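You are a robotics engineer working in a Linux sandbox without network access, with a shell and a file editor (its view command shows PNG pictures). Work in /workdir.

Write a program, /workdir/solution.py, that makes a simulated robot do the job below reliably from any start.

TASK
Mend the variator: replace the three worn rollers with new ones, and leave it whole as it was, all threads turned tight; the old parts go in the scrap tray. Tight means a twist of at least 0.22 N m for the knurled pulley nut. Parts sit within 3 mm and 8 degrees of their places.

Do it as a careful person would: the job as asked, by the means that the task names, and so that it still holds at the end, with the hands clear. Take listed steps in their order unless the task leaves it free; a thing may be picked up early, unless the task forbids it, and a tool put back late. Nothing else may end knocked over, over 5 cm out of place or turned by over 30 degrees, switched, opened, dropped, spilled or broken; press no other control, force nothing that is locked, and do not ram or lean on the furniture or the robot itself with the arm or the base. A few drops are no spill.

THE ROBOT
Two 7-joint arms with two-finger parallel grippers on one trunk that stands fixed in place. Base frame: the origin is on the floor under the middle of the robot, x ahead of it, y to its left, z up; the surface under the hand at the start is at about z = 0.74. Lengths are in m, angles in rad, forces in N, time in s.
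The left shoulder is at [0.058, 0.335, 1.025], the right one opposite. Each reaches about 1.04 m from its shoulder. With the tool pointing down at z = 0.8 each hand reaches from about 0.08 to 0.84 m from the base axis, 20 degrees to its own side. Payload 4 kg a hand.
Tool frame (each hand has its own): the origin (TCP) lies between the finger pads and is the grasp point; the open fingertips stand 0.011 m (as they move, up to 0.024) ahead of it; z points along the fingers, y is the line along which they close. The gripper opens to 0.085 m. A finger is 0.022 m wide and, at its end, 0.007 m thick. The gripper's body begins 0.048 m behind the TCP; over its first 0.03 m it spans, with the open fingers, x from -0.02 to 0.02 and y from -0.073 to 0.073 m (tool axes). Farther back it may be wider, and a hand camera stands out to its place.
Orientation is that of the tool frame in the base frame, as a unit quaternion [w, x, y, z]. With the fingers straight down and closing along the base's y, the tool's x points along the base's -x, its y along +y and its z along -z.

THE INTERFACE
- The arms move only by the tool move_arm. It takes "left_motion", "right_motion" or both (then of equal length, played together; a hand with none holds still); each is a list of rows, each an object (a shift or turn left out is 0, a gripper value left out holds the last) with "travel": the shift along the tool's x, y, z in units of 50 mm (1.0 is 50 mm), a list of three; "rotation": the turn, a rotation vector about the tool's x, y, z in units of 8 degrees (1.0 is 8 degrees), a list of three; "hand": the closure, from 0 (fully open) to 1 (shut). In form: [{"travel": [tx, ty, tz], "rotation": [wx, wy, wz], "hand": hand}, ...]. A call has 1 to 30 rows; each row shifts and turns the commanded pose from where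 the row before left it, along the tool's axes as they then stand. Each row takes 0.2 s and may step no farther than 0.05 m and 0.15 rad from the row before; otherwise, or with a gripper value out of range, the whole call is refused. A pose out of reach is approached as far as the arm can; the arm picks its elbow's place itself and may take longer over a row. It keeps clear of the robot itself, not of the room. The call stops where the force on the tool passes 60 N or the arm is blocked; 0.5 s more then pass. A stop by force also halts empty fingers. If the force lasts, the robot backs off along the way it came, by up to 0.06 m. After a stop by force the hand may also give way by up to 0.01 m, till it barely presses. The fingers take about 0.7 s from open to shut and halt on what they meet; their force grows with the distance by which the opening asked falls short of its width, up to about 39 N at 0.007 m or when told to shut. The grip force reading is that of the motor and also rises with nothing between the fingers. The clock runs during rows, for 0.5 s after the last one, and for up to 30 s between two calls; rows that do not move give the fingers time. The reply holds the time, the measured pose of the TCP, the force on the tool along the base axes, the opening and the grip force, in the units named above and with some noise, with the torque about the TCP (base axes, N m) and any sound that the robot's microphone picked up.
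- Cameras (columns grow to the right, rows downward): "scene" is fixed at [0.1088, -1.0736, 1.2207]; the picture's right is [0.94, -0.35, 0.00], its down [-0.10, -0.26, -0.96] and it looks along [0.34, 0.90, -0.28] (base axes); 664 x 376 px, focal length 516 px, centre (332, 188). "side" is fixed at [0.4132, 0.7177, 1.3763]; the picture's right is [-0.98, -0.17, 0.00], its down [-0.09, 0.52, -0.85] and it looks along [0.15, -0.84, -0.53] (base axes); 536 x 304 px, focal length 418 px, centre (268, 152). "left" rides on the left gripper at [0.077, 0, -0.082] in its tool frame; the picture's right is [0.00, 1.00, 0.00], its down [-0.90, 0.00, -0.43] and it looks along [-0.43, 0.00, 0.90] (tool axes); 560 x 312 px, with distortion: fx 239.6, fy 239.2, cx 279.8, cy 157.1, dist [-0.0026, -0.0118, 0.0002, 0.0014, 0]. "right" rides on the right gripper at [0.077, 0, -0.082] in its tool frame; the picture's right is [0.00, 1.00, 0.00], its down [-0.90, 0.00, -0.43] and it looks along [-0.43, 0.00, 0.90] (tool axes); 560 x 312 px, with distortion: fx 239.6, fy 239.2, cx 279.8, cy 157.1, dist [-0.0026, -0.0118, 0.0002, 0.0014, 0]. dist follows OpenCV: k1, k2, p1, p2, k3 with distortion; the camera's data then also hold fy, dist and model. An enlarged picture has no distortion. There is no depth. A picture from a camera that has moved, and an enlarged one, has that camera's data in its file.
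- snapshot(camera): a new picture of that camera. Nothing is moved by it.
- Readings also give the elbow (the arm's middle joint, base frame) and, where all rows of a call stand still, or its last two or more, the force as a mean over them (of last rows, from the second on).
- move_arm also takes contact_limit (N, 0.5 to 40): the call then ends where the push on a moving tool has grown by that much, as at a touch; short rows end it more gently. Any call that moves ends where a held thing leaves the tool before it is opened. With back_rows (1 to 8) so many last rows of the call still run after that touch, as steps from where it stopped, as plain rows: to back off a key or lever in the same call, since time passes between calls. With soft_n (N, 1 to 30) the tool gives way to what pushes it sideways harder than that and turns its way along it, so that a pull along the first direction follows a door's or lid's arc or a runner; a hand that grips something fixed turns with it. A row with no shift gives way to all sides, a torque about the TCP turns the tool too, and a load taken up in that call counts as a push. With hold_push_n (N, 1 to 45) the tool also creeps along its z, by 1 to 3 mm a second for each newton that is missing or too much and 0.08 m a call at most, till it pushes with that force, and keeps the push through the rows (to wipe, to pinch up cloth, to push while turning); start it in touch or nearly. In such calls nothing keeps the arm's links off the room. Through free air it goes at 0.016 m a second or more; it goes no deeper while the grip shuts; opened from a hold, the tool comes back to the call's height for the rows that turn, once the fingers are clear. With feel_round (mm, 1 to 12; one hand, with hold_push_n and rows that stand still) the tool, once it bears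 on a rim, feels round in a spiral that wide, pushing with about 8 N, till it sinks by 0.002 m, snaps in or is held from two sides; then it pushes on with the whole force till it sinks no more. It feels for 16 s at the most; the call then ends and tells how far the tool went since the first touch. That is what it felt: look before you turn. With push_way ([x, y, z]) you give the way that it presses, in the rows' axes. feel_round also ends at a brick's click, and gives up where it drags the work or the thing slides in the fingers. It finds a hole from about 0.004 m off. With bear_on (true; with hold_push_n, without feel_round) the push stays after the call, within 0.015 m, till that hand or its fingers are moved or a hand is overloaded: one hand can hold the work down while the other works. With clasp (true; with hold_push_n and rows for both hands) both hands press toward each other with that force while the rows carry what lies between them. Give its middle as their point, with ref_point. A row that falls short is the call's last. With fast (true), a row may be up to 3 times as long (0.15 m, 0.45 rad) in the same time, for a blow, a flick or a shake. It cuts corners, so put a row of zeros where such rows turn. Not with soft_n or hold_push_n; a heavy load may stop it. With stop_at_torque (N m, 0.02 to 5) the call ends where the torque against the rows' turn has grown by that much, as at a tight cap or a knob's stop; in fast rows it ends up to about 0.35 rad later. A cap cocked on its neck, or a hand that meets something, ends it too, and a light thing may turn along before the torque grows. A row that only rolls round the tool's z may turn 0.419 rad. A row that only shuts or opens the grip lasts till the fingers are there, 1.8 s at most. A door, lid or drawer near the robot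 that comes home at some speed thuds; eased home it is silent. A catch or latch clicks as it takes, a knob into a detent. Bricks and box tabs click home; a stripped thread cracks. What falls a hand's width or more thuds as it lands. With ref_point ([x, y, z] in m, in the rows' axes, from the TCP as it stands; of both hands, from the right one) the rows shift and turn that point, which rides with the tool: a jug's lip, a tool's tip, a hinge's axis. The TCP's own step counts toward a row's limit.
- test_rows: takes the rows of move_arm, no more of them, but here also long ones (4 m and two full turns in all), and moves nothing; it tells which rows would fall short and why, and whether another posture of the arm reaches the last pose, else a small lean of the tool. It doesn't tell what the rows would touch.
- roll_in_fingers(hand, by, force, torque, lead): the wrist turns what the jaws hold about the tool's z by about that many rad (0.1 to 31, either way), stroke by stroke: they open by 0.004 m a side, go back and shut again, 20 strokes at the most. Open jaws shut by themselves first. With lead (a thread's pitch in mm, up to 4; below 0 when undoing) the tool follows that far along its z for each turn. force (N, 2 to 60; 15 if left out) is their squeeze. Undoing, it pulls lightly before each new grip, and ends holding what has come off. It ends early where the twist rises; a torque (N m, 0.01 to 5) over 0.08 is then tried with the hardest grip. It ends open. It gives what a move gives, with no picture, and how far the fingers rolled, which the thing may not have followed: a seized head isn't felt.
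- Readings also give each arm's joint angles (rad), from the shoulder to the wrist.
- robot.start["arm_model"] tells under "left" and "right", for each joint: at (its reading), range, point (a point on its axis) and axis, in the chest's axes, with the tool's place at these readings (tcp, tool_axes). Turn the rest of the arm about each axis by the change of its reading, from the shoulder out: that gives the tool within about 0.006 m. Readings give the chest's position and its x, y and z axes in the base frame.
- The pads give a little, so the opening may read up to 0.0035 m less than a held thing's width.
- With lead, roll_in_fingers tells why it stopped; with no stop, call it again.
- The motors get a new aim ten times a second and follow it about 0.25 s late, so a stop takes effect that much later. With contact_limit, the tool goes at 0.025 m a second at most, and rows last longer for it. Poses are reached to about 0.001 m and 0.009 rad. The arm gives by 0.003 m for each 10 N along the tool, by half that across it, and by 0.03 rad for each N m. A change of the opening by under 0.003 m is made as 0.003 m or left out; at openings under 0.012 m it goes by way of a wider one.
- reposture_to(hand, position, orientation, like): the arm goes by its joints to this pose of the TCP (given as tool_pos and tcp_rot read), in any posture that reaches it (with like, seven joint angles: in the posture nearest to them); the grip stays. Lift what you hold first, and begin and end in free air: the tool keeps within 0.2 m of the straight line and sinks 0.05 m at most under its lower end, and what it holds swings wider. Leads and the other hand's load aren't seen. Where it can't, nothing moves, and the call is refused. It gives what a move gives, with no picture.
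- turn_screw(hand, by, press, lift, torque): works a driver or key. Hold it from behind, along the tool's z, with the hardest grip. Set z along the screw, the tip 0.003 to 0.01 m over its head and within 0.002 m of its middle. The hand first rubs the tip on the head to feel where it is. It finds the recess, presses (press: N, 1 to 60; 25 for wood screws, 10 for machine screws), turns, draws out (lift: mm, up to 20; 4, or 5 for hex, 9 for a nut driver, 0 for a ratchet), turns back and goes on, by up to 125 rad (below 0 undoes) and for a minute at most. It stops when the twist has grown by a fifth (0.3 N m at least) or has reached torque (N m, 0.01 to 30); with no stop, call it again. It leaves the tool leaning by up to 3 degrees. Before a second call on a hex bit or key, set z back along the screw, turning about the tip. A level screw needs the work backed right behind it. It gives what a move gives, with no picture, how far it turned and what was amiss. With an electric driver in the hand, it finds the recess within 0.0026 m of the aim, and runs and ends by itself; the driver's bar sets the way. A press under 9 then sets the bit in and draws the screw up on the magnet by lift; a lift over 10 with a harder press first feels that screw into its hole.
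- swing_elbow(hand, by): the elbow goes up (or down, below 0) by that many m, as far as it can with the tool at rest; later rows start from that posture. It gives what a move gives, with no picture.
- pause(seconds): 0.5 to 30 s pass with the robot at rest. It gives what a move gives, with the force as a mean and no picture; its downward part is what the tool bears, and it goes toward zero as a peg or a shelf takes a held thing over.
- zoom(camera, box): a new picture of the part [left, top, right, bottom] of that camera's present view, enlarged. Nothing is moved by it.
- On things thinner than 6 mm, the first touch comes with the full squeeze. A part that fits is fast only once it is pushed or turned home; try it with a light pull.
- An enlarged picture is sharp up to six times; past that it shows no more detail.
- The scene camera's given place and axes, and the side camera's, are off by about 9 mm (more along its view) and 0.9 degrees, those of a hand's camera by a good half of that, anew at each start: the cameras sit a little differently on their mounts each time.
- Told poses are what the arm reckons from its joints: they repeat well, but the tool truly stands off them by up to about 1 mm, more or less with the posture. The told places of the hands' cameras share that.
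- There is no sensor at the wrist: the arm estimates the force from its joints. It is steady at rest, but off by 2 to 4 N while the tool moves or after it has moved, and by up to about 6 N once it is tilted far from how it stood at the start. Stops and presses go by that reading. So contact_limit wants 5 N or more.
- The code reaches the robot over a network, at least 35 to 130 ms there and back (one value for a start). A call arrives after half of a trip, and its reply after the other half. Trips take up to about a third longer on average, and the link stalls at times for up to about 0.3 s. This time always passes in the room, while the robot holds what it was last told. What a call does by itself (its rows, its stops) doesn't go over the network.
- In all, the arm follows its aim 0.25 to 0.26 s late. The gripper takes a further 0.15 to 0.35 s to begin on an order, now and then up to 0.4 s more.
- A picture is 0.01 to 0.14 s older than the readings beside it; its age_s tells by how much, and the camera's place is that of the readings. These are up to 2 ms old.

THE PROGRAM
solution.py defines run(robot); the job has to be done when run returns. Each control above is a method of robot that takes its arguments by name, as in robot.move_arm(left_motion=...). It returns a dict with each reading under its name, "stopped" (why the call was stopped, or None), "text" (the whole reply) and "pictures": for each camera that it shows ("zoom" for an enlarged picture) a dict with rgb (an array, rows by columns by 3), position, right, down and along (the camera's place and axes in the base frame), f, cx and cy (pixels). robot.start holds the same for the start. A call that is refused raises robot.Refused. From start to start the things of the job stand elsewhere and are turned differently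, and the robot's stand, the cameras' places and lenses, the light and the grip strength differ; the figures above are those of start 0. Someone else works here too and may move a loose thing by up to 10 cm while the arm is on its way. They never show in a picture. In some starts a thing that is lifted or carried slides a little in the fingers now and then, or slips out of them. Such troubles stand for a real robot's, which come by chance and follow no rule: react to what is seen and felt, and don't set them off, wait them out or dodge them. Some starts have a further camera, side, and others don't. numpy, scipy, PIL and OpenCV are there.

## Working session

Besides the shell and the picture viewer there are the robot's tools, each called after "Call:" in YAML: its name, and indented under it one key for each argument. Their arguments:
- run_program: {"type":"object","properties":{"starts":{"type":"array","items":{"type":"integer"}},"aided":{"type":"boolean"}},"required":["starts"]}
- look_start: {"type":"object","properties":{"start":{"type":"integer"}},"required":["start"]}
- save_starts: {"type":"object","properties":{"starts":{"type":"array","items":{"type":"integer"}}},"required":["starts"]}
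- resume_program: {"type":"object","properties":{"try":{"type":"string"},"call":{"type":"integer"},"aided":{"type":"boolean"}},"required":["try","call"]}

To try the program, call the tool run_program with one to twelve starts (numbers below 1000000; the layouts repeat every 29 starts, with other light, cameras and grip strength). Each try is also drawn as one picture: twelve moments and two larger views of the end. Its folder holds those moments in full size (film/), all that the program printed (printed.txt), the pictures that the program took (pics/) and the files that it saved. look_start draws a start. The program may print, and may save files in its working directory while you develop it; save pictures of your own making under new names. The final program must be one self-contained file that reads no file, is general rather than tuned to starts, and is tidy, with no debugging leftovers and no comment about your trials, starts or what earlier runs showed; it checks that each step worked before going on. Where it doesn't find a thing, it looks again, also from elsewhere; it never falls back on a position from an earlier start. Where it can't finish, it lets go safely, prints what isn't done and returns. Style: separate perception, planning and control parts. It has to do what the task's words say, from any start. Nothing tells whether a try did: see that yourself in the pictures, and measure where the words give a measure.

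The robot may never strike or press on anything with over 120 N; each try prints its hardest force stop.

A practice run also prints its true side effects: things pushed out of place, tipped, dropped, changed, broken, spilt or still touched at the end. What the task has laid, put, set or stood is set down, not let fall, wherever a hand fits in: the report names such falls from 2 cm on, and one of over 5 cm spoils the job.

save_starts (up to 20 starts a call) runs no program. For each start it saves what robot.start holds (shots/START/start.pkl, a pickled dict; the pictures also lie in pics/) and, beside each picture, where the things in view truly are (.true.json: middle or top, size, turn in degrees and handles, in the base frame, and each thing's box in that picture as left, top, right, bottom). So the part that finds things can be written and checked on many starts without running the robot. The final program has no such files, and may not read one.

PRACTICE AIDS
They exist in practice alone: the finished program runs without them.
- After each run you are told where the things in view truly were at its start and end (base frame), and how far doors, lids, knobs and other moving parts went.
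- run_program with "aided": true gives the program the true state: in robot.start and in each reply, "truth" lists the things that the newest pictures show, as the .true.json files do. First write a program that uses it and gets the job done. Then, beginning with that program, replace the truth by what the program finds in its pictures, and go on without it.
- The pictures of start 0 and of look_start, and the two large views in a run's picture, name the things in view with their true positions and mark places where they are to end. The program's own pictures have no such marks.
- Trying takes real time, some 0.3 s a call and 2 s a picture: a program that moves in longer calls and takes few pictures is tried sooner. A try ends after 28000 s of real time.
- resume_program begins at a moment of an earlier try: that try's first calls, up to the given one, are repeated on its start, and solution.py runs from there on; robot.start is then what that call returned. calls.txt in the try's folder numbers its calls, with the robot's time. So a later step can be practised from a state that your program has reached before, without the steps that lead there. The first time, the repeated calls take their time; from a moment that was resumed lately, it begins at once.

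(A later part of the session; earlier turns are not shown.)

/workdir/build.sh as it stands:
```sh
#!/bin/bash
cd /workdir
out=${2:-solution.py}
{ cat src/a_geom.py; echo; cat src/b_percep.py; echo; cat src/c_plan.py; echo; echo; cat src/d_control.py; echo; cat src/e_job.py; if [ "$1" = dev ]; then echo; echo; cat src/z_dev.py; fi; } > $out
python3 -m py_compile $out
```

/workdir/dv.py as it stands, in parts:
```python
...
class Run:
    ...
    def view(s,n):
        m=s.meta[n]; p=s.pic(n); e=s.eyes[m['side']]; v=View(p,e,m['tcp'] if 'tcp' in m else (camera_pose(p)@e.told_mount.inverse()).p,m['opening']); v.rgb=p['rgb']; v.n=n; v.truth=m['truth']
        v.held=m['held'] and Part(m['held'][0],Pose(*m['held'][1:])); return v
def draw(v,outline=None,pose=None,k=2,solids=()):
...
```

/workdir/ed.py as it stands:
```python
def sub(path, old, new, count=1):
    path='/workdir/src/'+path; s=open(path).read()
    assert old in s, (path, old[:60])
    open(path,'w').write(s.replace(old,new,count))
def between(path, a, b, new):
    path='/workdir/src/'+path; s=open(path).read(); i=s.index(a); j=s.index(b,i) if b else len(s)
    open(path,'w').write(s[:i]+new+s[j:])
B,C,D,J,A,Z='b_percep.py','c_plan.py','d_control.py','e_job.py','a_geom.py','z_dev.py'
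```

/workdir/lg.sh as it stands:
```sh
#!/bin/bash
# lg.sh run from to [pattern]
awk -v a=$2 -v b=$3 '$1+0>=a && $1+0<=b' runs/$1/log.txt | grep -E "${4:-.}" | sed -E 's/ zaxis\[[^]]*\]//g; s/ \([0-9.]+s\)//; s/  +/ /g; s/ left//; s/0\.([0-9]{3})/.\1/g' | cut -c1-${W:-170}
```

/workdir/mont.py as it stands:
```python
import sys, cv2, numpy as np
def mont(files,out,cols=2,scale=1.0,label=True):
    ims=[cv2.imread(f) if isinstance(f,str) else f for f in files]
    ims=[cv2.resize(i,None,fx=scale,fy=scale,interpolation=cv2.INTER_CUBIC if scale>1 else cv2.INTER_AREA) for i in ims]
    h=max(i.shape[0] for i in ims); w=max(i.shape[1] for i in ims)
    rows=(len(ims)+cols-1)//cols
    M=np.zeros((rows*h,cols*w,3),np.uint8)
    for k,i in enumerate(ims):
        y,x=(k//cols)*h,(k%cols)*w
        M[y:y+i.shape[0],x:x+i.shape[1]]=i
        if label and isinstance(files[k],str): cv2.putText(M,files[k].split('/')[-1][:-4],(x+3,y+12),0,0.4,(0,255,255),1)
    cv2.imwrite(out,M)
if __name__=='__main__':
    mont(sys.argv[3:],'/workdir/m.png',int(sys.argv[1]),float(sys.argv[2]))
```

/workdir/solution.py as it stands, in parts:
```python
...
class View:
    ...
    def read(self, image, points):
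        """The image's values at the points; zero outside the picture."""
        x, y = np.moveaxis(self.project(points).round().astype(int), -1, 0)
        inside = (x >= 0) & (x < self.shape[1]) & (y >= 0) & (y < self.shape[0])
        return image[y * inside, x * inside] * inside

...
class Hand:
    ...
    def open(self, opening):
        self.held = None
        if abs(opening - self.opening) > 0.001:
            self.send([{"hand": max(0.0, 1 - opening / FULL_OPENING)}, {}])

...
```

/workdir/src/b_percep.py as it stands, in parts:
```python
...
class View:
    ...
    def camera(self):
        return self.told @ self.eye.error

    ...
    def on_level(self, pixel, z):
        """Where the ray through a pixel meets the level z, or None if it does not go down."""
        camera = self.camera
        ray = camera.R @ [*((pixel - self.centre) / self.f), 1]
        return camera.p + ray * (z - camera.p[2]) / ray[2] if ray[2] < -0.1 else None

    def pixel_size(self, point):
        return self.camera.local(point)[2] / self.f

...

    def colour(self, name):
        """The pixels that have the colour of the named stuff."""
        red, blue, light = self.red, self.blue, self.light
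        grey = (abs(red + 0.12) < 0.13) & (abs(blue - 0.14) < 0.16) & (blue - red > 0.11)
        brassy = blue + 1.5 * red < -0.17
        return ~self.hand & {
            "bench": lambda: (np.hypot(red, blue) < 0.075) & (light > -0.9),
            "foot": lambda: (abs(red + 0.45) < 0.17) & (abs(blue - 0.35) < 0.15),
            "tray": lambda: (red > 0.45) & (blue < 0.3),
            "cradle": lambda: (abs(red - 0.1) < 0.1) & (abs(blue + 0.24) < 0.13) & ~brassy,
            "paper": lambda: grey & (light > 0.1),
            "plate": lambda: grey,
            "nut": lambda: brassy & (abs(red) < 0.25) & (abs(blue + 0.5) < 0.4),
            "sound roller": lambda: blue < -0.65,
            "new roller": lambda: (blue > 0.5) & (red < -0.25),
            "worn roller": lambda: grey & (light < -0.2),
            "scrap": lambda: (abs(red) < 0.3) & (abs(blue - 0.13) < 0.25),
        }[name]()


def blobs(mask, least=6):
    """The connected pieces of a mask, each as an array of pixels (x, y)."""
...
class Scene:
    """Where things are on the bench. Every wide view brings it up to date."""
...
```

```bash
cd /workdir; sed -n 291,545p src/e_job.py; cat src/z_dev.py
```

```text
        self.scene.parts.append(Part(held.kind, Pose.upright([*rest.p[:2], floor[2]], rest.yaw) if held.kind in WIDTH
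                                     else Pose(rest.p, hand.tool.R @ held.pose.R)))
        hand.open(hand.opening + 0.009)
        hand.back_off()

    def put_aside(self, hand):
        self.put_down(hand, hand.plan.free_spot(hand.held, hand.tool, hand.opening + 0.009, self.hand.reach), "bench")
        if hand is self.helper:
            self.rest(hand)

    def put_in_tray(self):
        hand = self.hand
        self.put_down(hand, hand.plan.tray_spot(hand.held, hand.tool, hand.opening + 0.009), "tray")
        self.look_in_tray()

    def look_in_tray(self):
        self.inspect(self.hand, self.scene.tray.p, 0.24)
        self.tray_checked = self.tight

    def refuse(self):
        """Gives up putting the held part in as it is gripped now."""
        self.misfit, self.channels_checked = self.hand.held, False
        raise Trouble(f"the {self.misfit.kind} does not go in")

    # ---- Nut and plate

    def over_axis(self, kind):
        """The grasp on the seated nut or plate."""
        seat = self.scene.seat(kind)
        return flat_grasp(Part(kind, seat), self.hand.reach.facing(seat.p))

    def hover_over(self, kind):
        """Brings the open hand over the nut or the plate on the shaft. Gives that part as it sits."""
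        hand, scene = self.hand, self.scene
        grasp, seat = self.over_axis(kind), scene.seat(kind)
        hand.open(grasp.opening)
        hand.travel(grasp.hover)
        pose = on_axis(hand.look(seat.p, SIZE[kind] + 0.018), kind, seat)
        if pose is None:
            scene.fitted.remove(kind)
            raise Trouble(f"the {kind} is not on the shaft")
        return Part(kind, pose)

    def spin_nut(self, nut, angle, torque):
        hand = self.hand
        hand.arrive(flat_grasp(nut, hand.reach.facing(nut.pose.p)).tool)
        return hand.spin(angle, torque)

    def take_off_nut(self):
        hand, scene = self.hand, self.scene
        if self.nut_seat_z is None:
            hand.travel(self.over_axis("nut").hover)
            scene.variator = self.sight_in(scene.seat("plate").p, 0.075)
            self.nut_seat_z = self.hover_over("nut").pose.p[2]
        for _ in range(8):
            nut = self.hover_over("nut")
            turns_left = max(0.0, (self.nut_seat_z + THREAD_LENGTH - nut.pose.p[2]) / THREAD_PITCH)
            loose = "come off" in self.spin_nut(nut, -min(18.0, 2 * np.pi * (turns_left + 1)), 1.0)
            if (loose or turns_left < 1) and self.lift_nut():
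                return
            hand.back_off(0.02)
        raise Trouble("the nut does not come off")

    def lift_nut(self):
        """Grips the nut between the fingers and pulls lightly. Tells whether it came away."""
        hand, scene = self.hand, self.scene
        grip = self.over_axis("nut")
        pose = on_axis(hand.look(scene.seat("nut")(0.012 * UP), 0.035), "nut", scene.seat("nut"))
        hand.grip(Part("nut", pose or scene.seat("nut").shifted((hand.tool.p - grip.tool.p) * UP)), grip.width)
        scene.fitted.remove("nut")
        if hand.touch(hand.tool.shifted(0.02 * UP)):
            scene.fitted.append("nut")
            hand.open(grip.opening)
        return hand.held is not None

    def take_off_plate(self):
        hand, scene = self.hand, self.scene
        plate = self.hover_over("plate")
        hand.close_in(flat_grasp(plate, hand.reach.facing(plate.pose.p)), plate)
        scene.fitted.remove("plate")
        self.channels_checked = False
        if hand.touch(hand.tool.shifted(0.04 * UP), 0.004):
            scene.fitted.append("plate")
            hand.open(self.over_axis("plate").opening)
            raise Trouble("the plate sticks")

    def take_flat(self, part):
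        """Picks the nut or the plate up. A nut that does not lie flat is taken to be laid flat."""
        hand = self.hand
        hand.open(WIDTH[part.kind] + 0.013)
        self.measure(hand, part)
        grasp = hand.plan.top_grasp(part) or (part.kind == "nut" and hand.plan.rim_grasp(part))
        if not grasp:
            raise Trouble(f"the {part.kind} cannot be gripped")
        if part.pose.R[:, 2] @ grasp.tool.R[:, 2] > 0:
            part.pose = part.pose @ Pose(NUT_TOP * UP, FINGERS_DOWN)
        self.take(hand, part, grasp)
        if hand.held.pose.tilt > 0.15:
            self.misfit = hand.held

    def lower_on_shaft(self, rise, entry, shoulder):
        """Lowers the held part from entry toward a rise over its seat, past the edge that holds it over shoulder.

        Gives the tool's pose with the part at that rise.
        """
        hand, held = self.hand, self.hand.held
        seat = self.scene.seat(held.kind)
        period = 2 * np.pi / 3 if held.kind == "plate" else 1e-6

        def goal_near(tool):
            yaw = (tool @ held.pose).yaw
            return Pose.upright(seat(rise * UP), yaw + wrapped(seat.yaw - yaw, period)) @ held.pose.inverse()

        hand.travel(goal_near(self.over_axis(held.kind).tool).shifted((HOVER - rise) * UP))
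        self.check_hold(hand)
        if held is self.misfit or held.pose.tilt > 0.15:
            self.refuse()
        goal = goal_near(hand.tool)
        hand.arrive(goal.shifted(entry * UP))
        hand.touch(goal.shifted(-0.002 * UP))
        for _ in range(3):
            if hand.tool.p[2] < goal.p[2] + shoulder:
                return goal
            hand.feel_in()
        self.refuse()

    def seat_plate(self):
        hand, scene = self.hand, self.scene
        goal = self.lower_on_shaft(0, 0.034, 0.012)
        for turn in PLATE_TURNS:
            if hand.tool.p[2] > goal.p[2] + 0.003:
                hand.press_and_turn(turn)
        if hand.tool.p[2] > goal.p[2] + 0.003:
            self.refuse()
        hand.open(self.over_axis("plate").opening)
        scene.fitted.append("plate")
        hand.back_off()
        plate = self.hover_over("plate")
        if plate.pose.p[2] > scene.seat("plate").p[2] + 0.002:
            scene.fitted.remove("plate")
            scene.parts.append(plate)
            raise Trouble("the plate is not down on its seat")

    def start_nut(self):
        self.lower_on_shaft(THREAD_LENGTH, 0.008, 0.002)
        self.hand.open(self.over_axis("nut").opening)
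        self.scene.fitted.append("nut")
        self.hand.back_off(0.02)

    def tighten_nut(self):
        hand, twisted = self.hand, False
        for _ in range(9):
            nut = self.hover_over("nut")
            if twisted and nut.pose.p[2] < self.nut_seat_z + 0.0008:
                self.tight = True
                return
            twisted = "torque" in self.spin_nut(nut, 18, TIGHTENING_TORQUE)
            hand.back_off(0.02)
        raise Trouble("the nut does not run down tight")

    # ---- Rollers

    def look_in_channels(self):
        """Checks what the channels hold. Till one has been emptied, what is not yellow is worn."""
        scene = self.scene
        seen = slot_contents(self.two_views(self.hand, scene.variator(SLOT_Z * UP), 0.07, 0.07), scene.variator)
        if seen.count("sound roller") != 3:
            raise Trouble("the channels do not look as they should")
        before, lost = scene.channels or ["worn roller"] * 6, "worn roller" in self.missing()
        scene.channels = [now if now in ("sound roller", "new roller") or lost and was is None
                          else was if was == "worn roller" else None for now, was in zip(seen, before)]
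        self.channels_checked = True

    def over_channel(self, index):
        """Brings the hand over a channel. Gives the roller's place there, as seen from here, and the grasp."""
        hand, scene = self.hand, self.scene
        hand.travel(hand.plan.slot_grasp(scene.slot(index)).hover)
        slot = self.sight_in(scene.slot(index).p, 0.045) @ scene.variator.inverse() @ scene.slot(index)
        return slot, hand.plan.slot_grasp(slot)

    def take_out_roller(self, index):
        hand, scene = self.hand, self.scene
        hand.open(hand.plan.slot_grasp(scene.slot(index)).opening)
        slot, grasp = self.over_channel(index)
        hand.close_in(grasp, Part("worn roller", slot))
        scene.channels[index] = None
        hand.slide(hand.tool.shifted(HOVER * UP))

    def take_stray(self, roller):
        self.hand.open(0.03)
        self.measure(self.hand, roller)
        self.take_anyhow(roller)

    def take_anyhow(self, roller):
        """Picks a roller up in any way, with whichever hand reaches it, to be set down elsewhere."""
        able = [(hand.plan.any_grasp(roller), hand) for hand in (self.hand, self.helper)]
        able = [(grasp.tool.tilt + 0.5 * (hand is self.helper), hand) for grasp, hand in able if grasp]
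        if not able:
            raise Trouble(f"a {roller.kind} cannot be gripped")
        hand = min(able, key=lambda choice: choice[0])[1]
        if hand is self.helper:
            self.rest(self.hand)
            if not hand.eye.calibrated:
                self.calibrate(hand)
            self.measure(hand, roller)
        grasp = hand.plan.any_grasp(roller)
        if grasp is None:
            raise Trouble(f"a {roller.kind} cannot be gripped")
        self.take(hand, roller, grasp)
        self.misfit = hand.held

    def take_new_roller(self, index):
        hand, scene = self.hand, self.scene
        offset = hand.plan.slot_grasp(scene.slot(index)).tool.local(scene.slot(index).p)[0]
        roller = min(scene.loose("new roller"), key=lambda part: apart(part.pose.p, hand.reach.shoulder))
        hand.open(0.03)
        self.measure(hand, roller)
        grasp = hand.plan.ends_grasp(roller, offset)
        if grasp is None:
            self.take_anyhow(roller)
        else:
            self.take(hand, roller, grasp)

    def seat_roller(self, index):
        hand, scene = self.hand, self.scene
        slot, grasp = self.over_channel(index)
        self.check_hold(hand)
        slid = hand.held.pose.p - grasp.tool.local(slot.p)
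        if hand.held is self.misfit or abs(slid[0]) > 0.0018 or not -0.004 < slid[2] < 0.006:
            self.misfit = hand.held
            return
        goal = grasp.tool @ Pose(-slid)
        for nudge in ROLLER_NUDGES:
            aim = goal @ Pose([0, nudge, 0])
            hand.arrive(aim.shifted(0.013 * UP))
            hand.touch(aim.shifted(-0.002 * UP))
            if hand.tool.p[2] < goal.p[2] + 0.004:
                break
        else:
            self.refuse()
        hand.open(grasp.opening)
        scene.channels[index] = "new roller"
        self.channels_checked = not self.renewed
        hand.back_off()


def run(robot):
    job = Job(robot)
    trouble = job.run()
    job.withdraw()
    if trouble:
        print(f"Not done: {'; '.join(job.undone())}. Reason: {trouble}.")
# ---- development tracing ----
import pickle as _pickle, time as _time, traceback as _tb, functools as _ft
np.set_printoptions(precision=4, suppress=True, linewidth=200)
STOP_AFTER = None
_S = {"t": 0.0, "depth": 0, "truth": {}, "n": 0, "job": None, "views": [], "brief": []}
_LOG = open("log.txt", "w")
EXPERIMENT = None


def _fmt(x):
    if isinstance(x, Pose):
        return f"P({x.p[0]:.4f},{x.p[1]:.4f},{x.p[2]:.4f}|y{np.degrees(x.yaw):.1f} zaxis{np.round(x.R[:, 2], 3)})"
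    if isinstance(x, Part):
        return f"{x.kind}:{_fmt(x.pose)}"
    if isinstance(x, Hand):
        return x.side
    if isinstance(x, Grasp):
        return f"G({_fmt(x.tool)} o{x.opening:.3f} w{x.width:.3f})"
    if isinstance(x, View):
        return f"V{getattr(x, 'number', '?')}"
    if isinstance(x, (float, np.floating)):
        return f"{x:.4f}"
    if isinstance(x, (list, tuple)):
        return "[" + ", ".join(_fmt(v) for v in x[:6]) + "]"
    if callable(x) or isinstance(x, (Job, Planner, Outline, Scene)):
        return "."
    return "mask" if isinstance(x, np.ndarray) and x.size > 50 else str(x)


def _log(*a):
    _LOG.write((f"{_S['t']:6.1f} #{_S['n']:<4d}" + " " * _S["depth"] + " ".join(map(str, a))).replace(" zaxis[0. 0. 1.]", "").replace(" zaxis[ 0.  0. -1.]", "").replace(" -> None", "") + "\n")
    _LOG.flush()
    if a[0] in ("!! TROUBLE", "CRASH", "END"):
        _S["brief"].append(f"{_S['t']:.0f}s " + " ".join(map(str, a)).replace("!! TROUBLE ", "")[-200:])


def _trace(owner, name, enter=True, after=None):
    fn = owner[name] if isinstance(owner, dict) else getattr(owner, name)

    @_ft.wraps(fn)
    def wrapper(*a, **k):
        args = " ".join(s for s in map(_fmt, a) if s != ".")
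        if enter:
            _log(name, args)
        _S["depth"] += 1
        t0 = _time.process_time()
        try:
            out = fn(*a, **k)
        except Trouble as e:
            if not getattr(e, "logged", False):
                _log("!! TROUBLE", name, e)
                e.logged = True
            raise
        finally:
            _S["depth"] -= 1
        if not enter:
            _log(name, args, "->", _fmt(out), after(out, *a) if after else "", f"({_time.process_time() - t0:.1f}s)")
        elif out is not None or after:
            _log(name, "->", _fmt(out), after(out, *a) if after else "")
        if name == STOP_AFTER:
            raise SystemExit
        return out
    if isinstance(owner, dict):
        owner[name] = wrapper
    else:
        setattr(owner, name, wrapper)


_TRUE = {"new roller": "blue roller", "worn roller": "worn roller", "nut": "knurled pulley nut", "plate": "ramp plate"}


def _true(kind, p):
    c = [t for t in _S["truth"].get(_TRUE[kind], [])]
    if not c:
        return ""
    t = min(c, key=lambda t: np.linalg.norm(np.array(t["centre"]) - p))
    dz = {"nut": 0.007, "plate": 0.0085}.get(kind, 0)
    return f"TRUE err_mm {np.round((p + dz * UP - t['centre']) * 1000, 1)} yaw {t['yaw']} tilt {t['tilt']}"


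class _Spy:
    def __init__(self, robot):
        self._r = robot

    def __getattr__(self, name):
        a = getattr(self._r, name)
        if name in ("start", "Refused") or not callable(a):
            return a

        def call(**k):
            r = a(**k)
            _S["n"] += 1
            _S["t"] = r.get("time", _S["t"])
            if "truth" in r:
                _S["truth"] = {}
                for t in r["truth"]:
                    if "centre" in t:
                        _S["truth"].setdefault(t["name"], []).append(t)
            extra = [l for l in r["text"].split("\n") if name != "zoom"
                     and not l.startswith(("left_", "right_", "chest", "time", "truth")) and "joints allow" not in l and "as much as was asked" not in l]
            if extra:
                _log("  >>", name, extra)
            if name == "zoom":
                _S["last_pic"] = r["pictures"]["zoom"]
            return r
        return call


_look = Hand.look


def _look2(self, *a, **k):
    v = _look(self, *a, **k)
    v.number = _S["n"]
    _S["views"].append(dict(n=_S["n"], tcp=self.told.p, side=self.side, opening=self.opening, held=self.held and (self.held.kind, self.held.pose.p, self.held.pose.R),
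                            error=(self.eye.error.p, self.eye.error.R), fingers=self.eye.fingers.p, cal=self.eye.calibrated, truth=_S["truth"]))
    return v


Hand.look = _look2
_h = lambda out, h, *a: f"at {_fmt(h.tool)} tw{h.twist:.2f}/{h.reach.twist(h.tool):.2f} o{h.opening:.4f} F{h.readings[h.side + '_contact_force']}"
for _n in [n for n in vars(Job) if not n.startswith("_") and n not in ("run", "renewed", "over_axis", "missing", "next_step", "step_with", "undone")]:
    _trace(Job, _n)
_trace(Hand, "travel", False, _h)
_play, _arrive = Hand.play, Hand.arrive


def _play2(self, poses, **k):
    out = _play(self, poses, **k)
    _S.setdefault("errs", []).append(np.round(poses[-1].local(self.tool.p) * 1000, 1) if poses else None)
    return out


def _arrive2(self, goal, *a):
    _S["errs"] = []
    _arrive(self, goal, *a)
    _log("arrive", _fmt(goal), "errs", *_S["errs"])


Hand.play, Hand.arrive = _play2, _arrive2
for _n in ("grip", "spin", "straighten", "feel_in", "press_and_turn"):
    _trace(Hand, _n, False, _h)
_trace(Hand, "touch", False, lambda o, h, g, *a: f"err_mm {np.round(g.local(h.tool.p) * 1000, 1)} F{h.readings[h.side + '_contact_force']}")
_G = globals()
_trace(_G, "spot_variator", False)
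_trace(_G, "sight_variator", False, lambda o, v, ol, g: f"agree {agreement([v], ol, o):.2f}")
_trace(_G, "calibrate", False, lambda o, vs, ol, ss: f"eye {vs[0].eye.error.p * 1000} {rotation_vector(vs[0].eye.error.R)} " + _true("nut", o[0].p + NUT_SEAT * UP))
_trace(_G, "on_axis", False, lambda o, v, k, s: f"agree {agreement([v], FLAT_OUTLINES[k], o):.2f} " + _true(k, o.p) if o else "")
_trace(_G, "locate", False, lambda o, p, *a: _true(p.kind, o.p) if o else "")
_trace(_G, "locate_again", False, lambda o, p, *a: _true(p.kind, o.p) if o else "")
_trace(_G, "locate_held", False, lambda o, p, v: _true(p.kind, v.tool(o.p)) if o else "")
_trace(_G, "slot_contents", False)
_trace(_G, "sight_fingers", False)
_trace(_G, "spot_plate", False)
_trace(_G, "looks_free", False)
_trace(Scene, "note", False, lambda o, s, v, *a: f"tray {_fmt(s.tray)} leaflet {s.leaflet and _fmt(s.leaflet.pose(-s.leaflet.half * [1, 0, 1]))} " + " ".join(f"{p.kind[0:3]}{np.round(p.pose.p[:2], 3)}" for p in s.parts))
_run, _init = run, Job.__init__


def _init2(self, robot):
    _init(self, robot)
    _S["job"] = self


Job.__init__ = _init2


def run(robot):
    try:
        (EXPERIMENT or _run)(_Spy(robot))
        _log("END")
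    except SystemExit:
        _log("STOPPED EARLY")
    except Exception:
        _log("CRASH", _tb.format_exc())
    job = _S["job"]
    s = job.scene
    cv2.imwrite("map.png", np.stack([s.bare, s.seen, s.cradles], -1).astype(np.uint8) * 255)
    _pickle.dump(dict(views=_S["views"], eyes={h.side: dict(mount=(h.eye.told_mount.p, h.eye.told_mount.R), colour=h.eye.bench_colour, f=h.eye.f, centre=h.eye.centre, size=h.eye.size) for h in job.hands},
                      variator=s.variator and (s.variator.p, s.variator.R)), open("views.pkl", "wb"))
    print("; ".join(_S["brief"][:5] + _S["brief"][5:][-3:]))
```

```bash
cd /workdir; cat > t7.py <<'E'
from dv import *
r=Run('016_start57'); s=Scene(); s.variator=r.variator; s.bench_z=s.variator.p[2]; s.fitted=['plate']
v=r.view(60); print(v.truth.get('knurled pulley nut'))
m=v.colour('nut'); print(m.sum())
for b in blobs(ndimage.binary_fill_holes(ndimage.binary_opening(m)),5):
    p=v.on_level(b.mean(0),0.747); sc=v.pixel_size(p); print(len(b),p,len(b)*sc**3/np.linalg.norm(p-v.camera.p)*v.f)
im=draw(v); mm=cv2.resize((m*255).astype(np.uint8),None,fx=2,fy=2,interpolation=cv2.INTER_NEAREST)
mont([im,np.dstack([mm]*3)],'m.png',1)
E
python3 t7.py; W=170 ./lg.sh 016_start57 100 160 "." | head -40
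```

```text
[{'name': 'knurled pulley nut', 'centre': [0.604, 0.107, 0.756], 'size': [0.034, 0.034, 0.014], 'yaw': 160.0, 'tilt': 90, 'foot_top_z': [0.733, 0.778]}]
314
166 [0.613  0.1036 0.747 ] 0.00023549294244564335
136 [0.5966 0.1098 0.747 ] 0.00020825676366851477
 132.2 #33 >> roll_in_fingers ['fingers rolled: -15.533', 'strokes: 6']
 132.2 #33 spin -18.0000 1.0000 -> at P(.7105,.1115,.8621|y149.1) tw5.91/6.08 o.0476 F[0.3, 1.2, -0.7]
 132.2 #33 spin_nut -> 
 133.5 #34 hover_over nut
 139.9 #36 travel P(.7106,.1112,.9015|y-19.0) at P(.7102,.1113,.9010|y-19.1) tw3.12/3.14 o.0476 F[0.2, 2.0, -2.4]
 139.9 #37 on_axis V37 nut P(.7106,.1112,.8302|y0.4) -> P(.7106,.1112,.8342|y0.4) agree 0.99 TRUE err_mm [0.6 1.2 0.2] yaw 81.0 tilt 0
 139.9 #37 hover_over -> nut:P(.7106,.1112,.8342|y0.4) 
 139.9 #37 spin_nut nut:P(.7106,.1112,.8342|y0.4) -18.0000 1.0000
 144.0 #39 arrive P(.7106,.1112,.8605|y-19.0) errs [0.1 0.9 0.7] [ 0.3 -0.6 -0.6]
```

View /workdir/m.png

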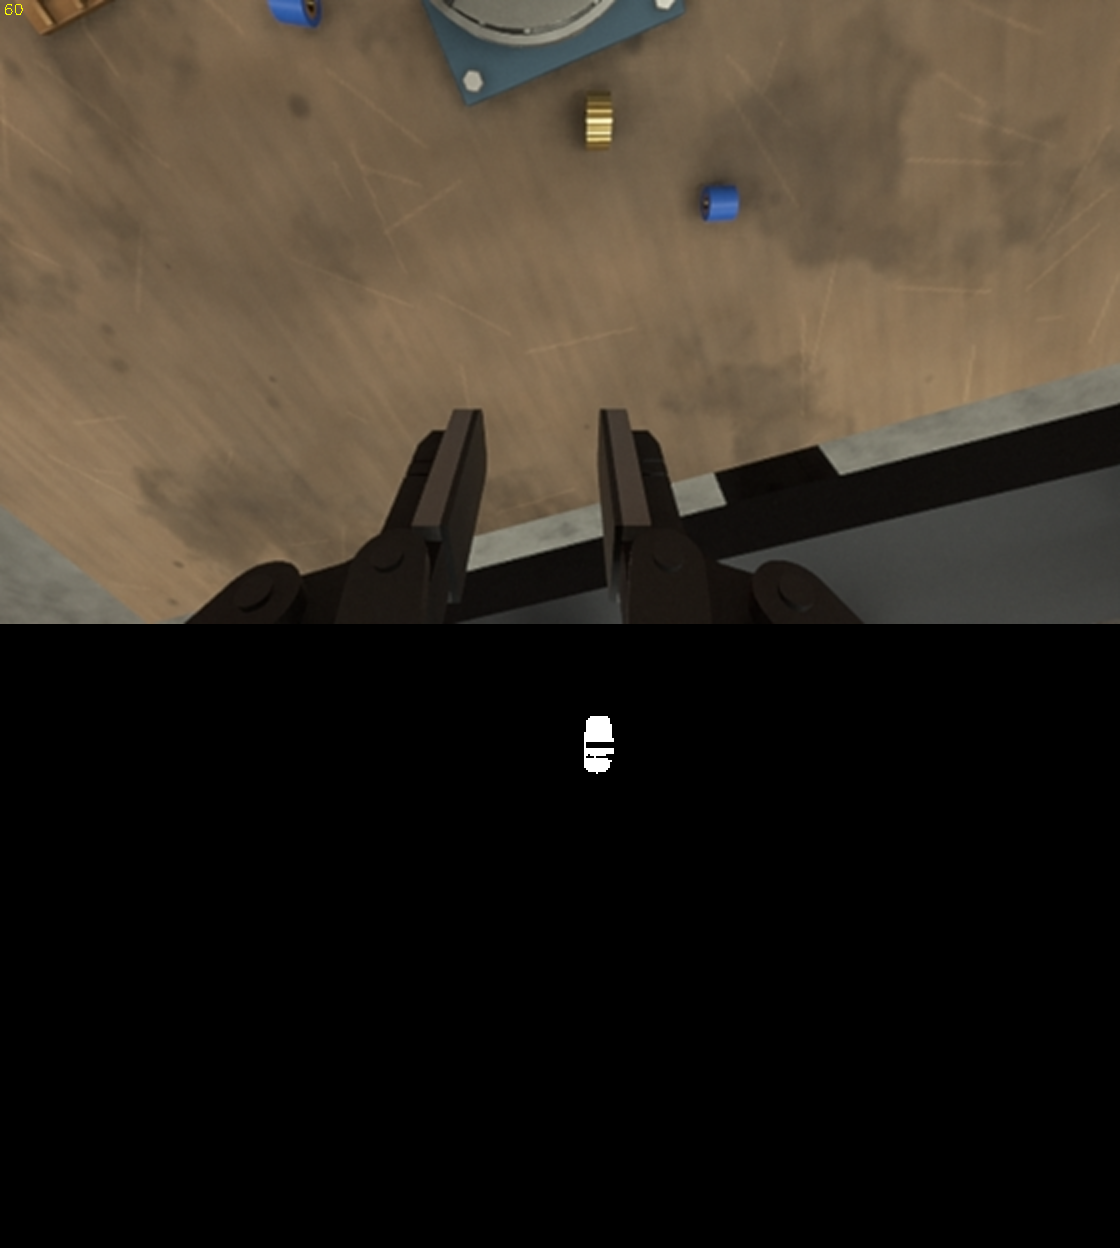

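```bash
cd /workdir; cat > p1.py <<'E'
from ed import *
sub(B,'''            "nut": lambda: brassy & (abs(red) < 0.25) & (abs(blue + 0.5) < 0.4),
''','''            "nut": lambda: self.with_glare(brassy & (abs(red) < 0.25) & (abs(blue + 0.5) < 0.4)),
''')
sub(B,'''    def colour(self, name):
''','''    def with_glare(self, mask):
        """The mask with the narrow gaps filled that glare leaves on metal."""
        return ndimage.binary_closing(ndimage.binary_opening(mask), iterations=round(self.f / 120))

    def colour(self, name):
''')
E
python3 p1.py; python3 t5.py
```

```text
[('new roller', array([0.72 , 0.254, 0.751])), ('new roller', array([0.528, 0.044, 0.751])), ('nut', array([0.605, 0.106, 0.746]))]
[0.6052 0.1076 0.756 ] [0.3249 0.9457 0.    ] 0.12917757034301758 [{'name': 'knurled pulley nut', 'centre': [0.604, 0.107, 0.756], 'size': [0.034, 0.034, 0.014], 'yaw': 160.0, 'tilt': 90, 'foot_top_z': [0.733, 0.778]}]
[0.0001 0.0003 0.    ]
top None
[0.601  0.0953 0.7715] [ 0.2088  0.6079 -0.766 ] 0.0406
[0.5672 0.1872 0.7669] [-0.1569 -0.5517 -0.8192] [0.5645 0.1777 0.7436] [-0.0708 -0.2489  0.9659] 0.012629985809326172
[ 0.0012  0.0003 -0.0003] [0.2882 0.9576 0.    ] -17.0 0.06823897361755371
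[ 0.0004  0.0006 -0.0003] [0.4689 0.8833 0.    ] 151.0 0.06812381744384766
[ 0.0013  0.0006 -0.0003] [0.7144 0.6998 0.    ] 134.0 0.06804370880126953
```

```bash
cd /workdir; ./build.sh dev; python3 -c "import ast;ast.parse(open('solution.py').read())"
```

```text
(no output)
```

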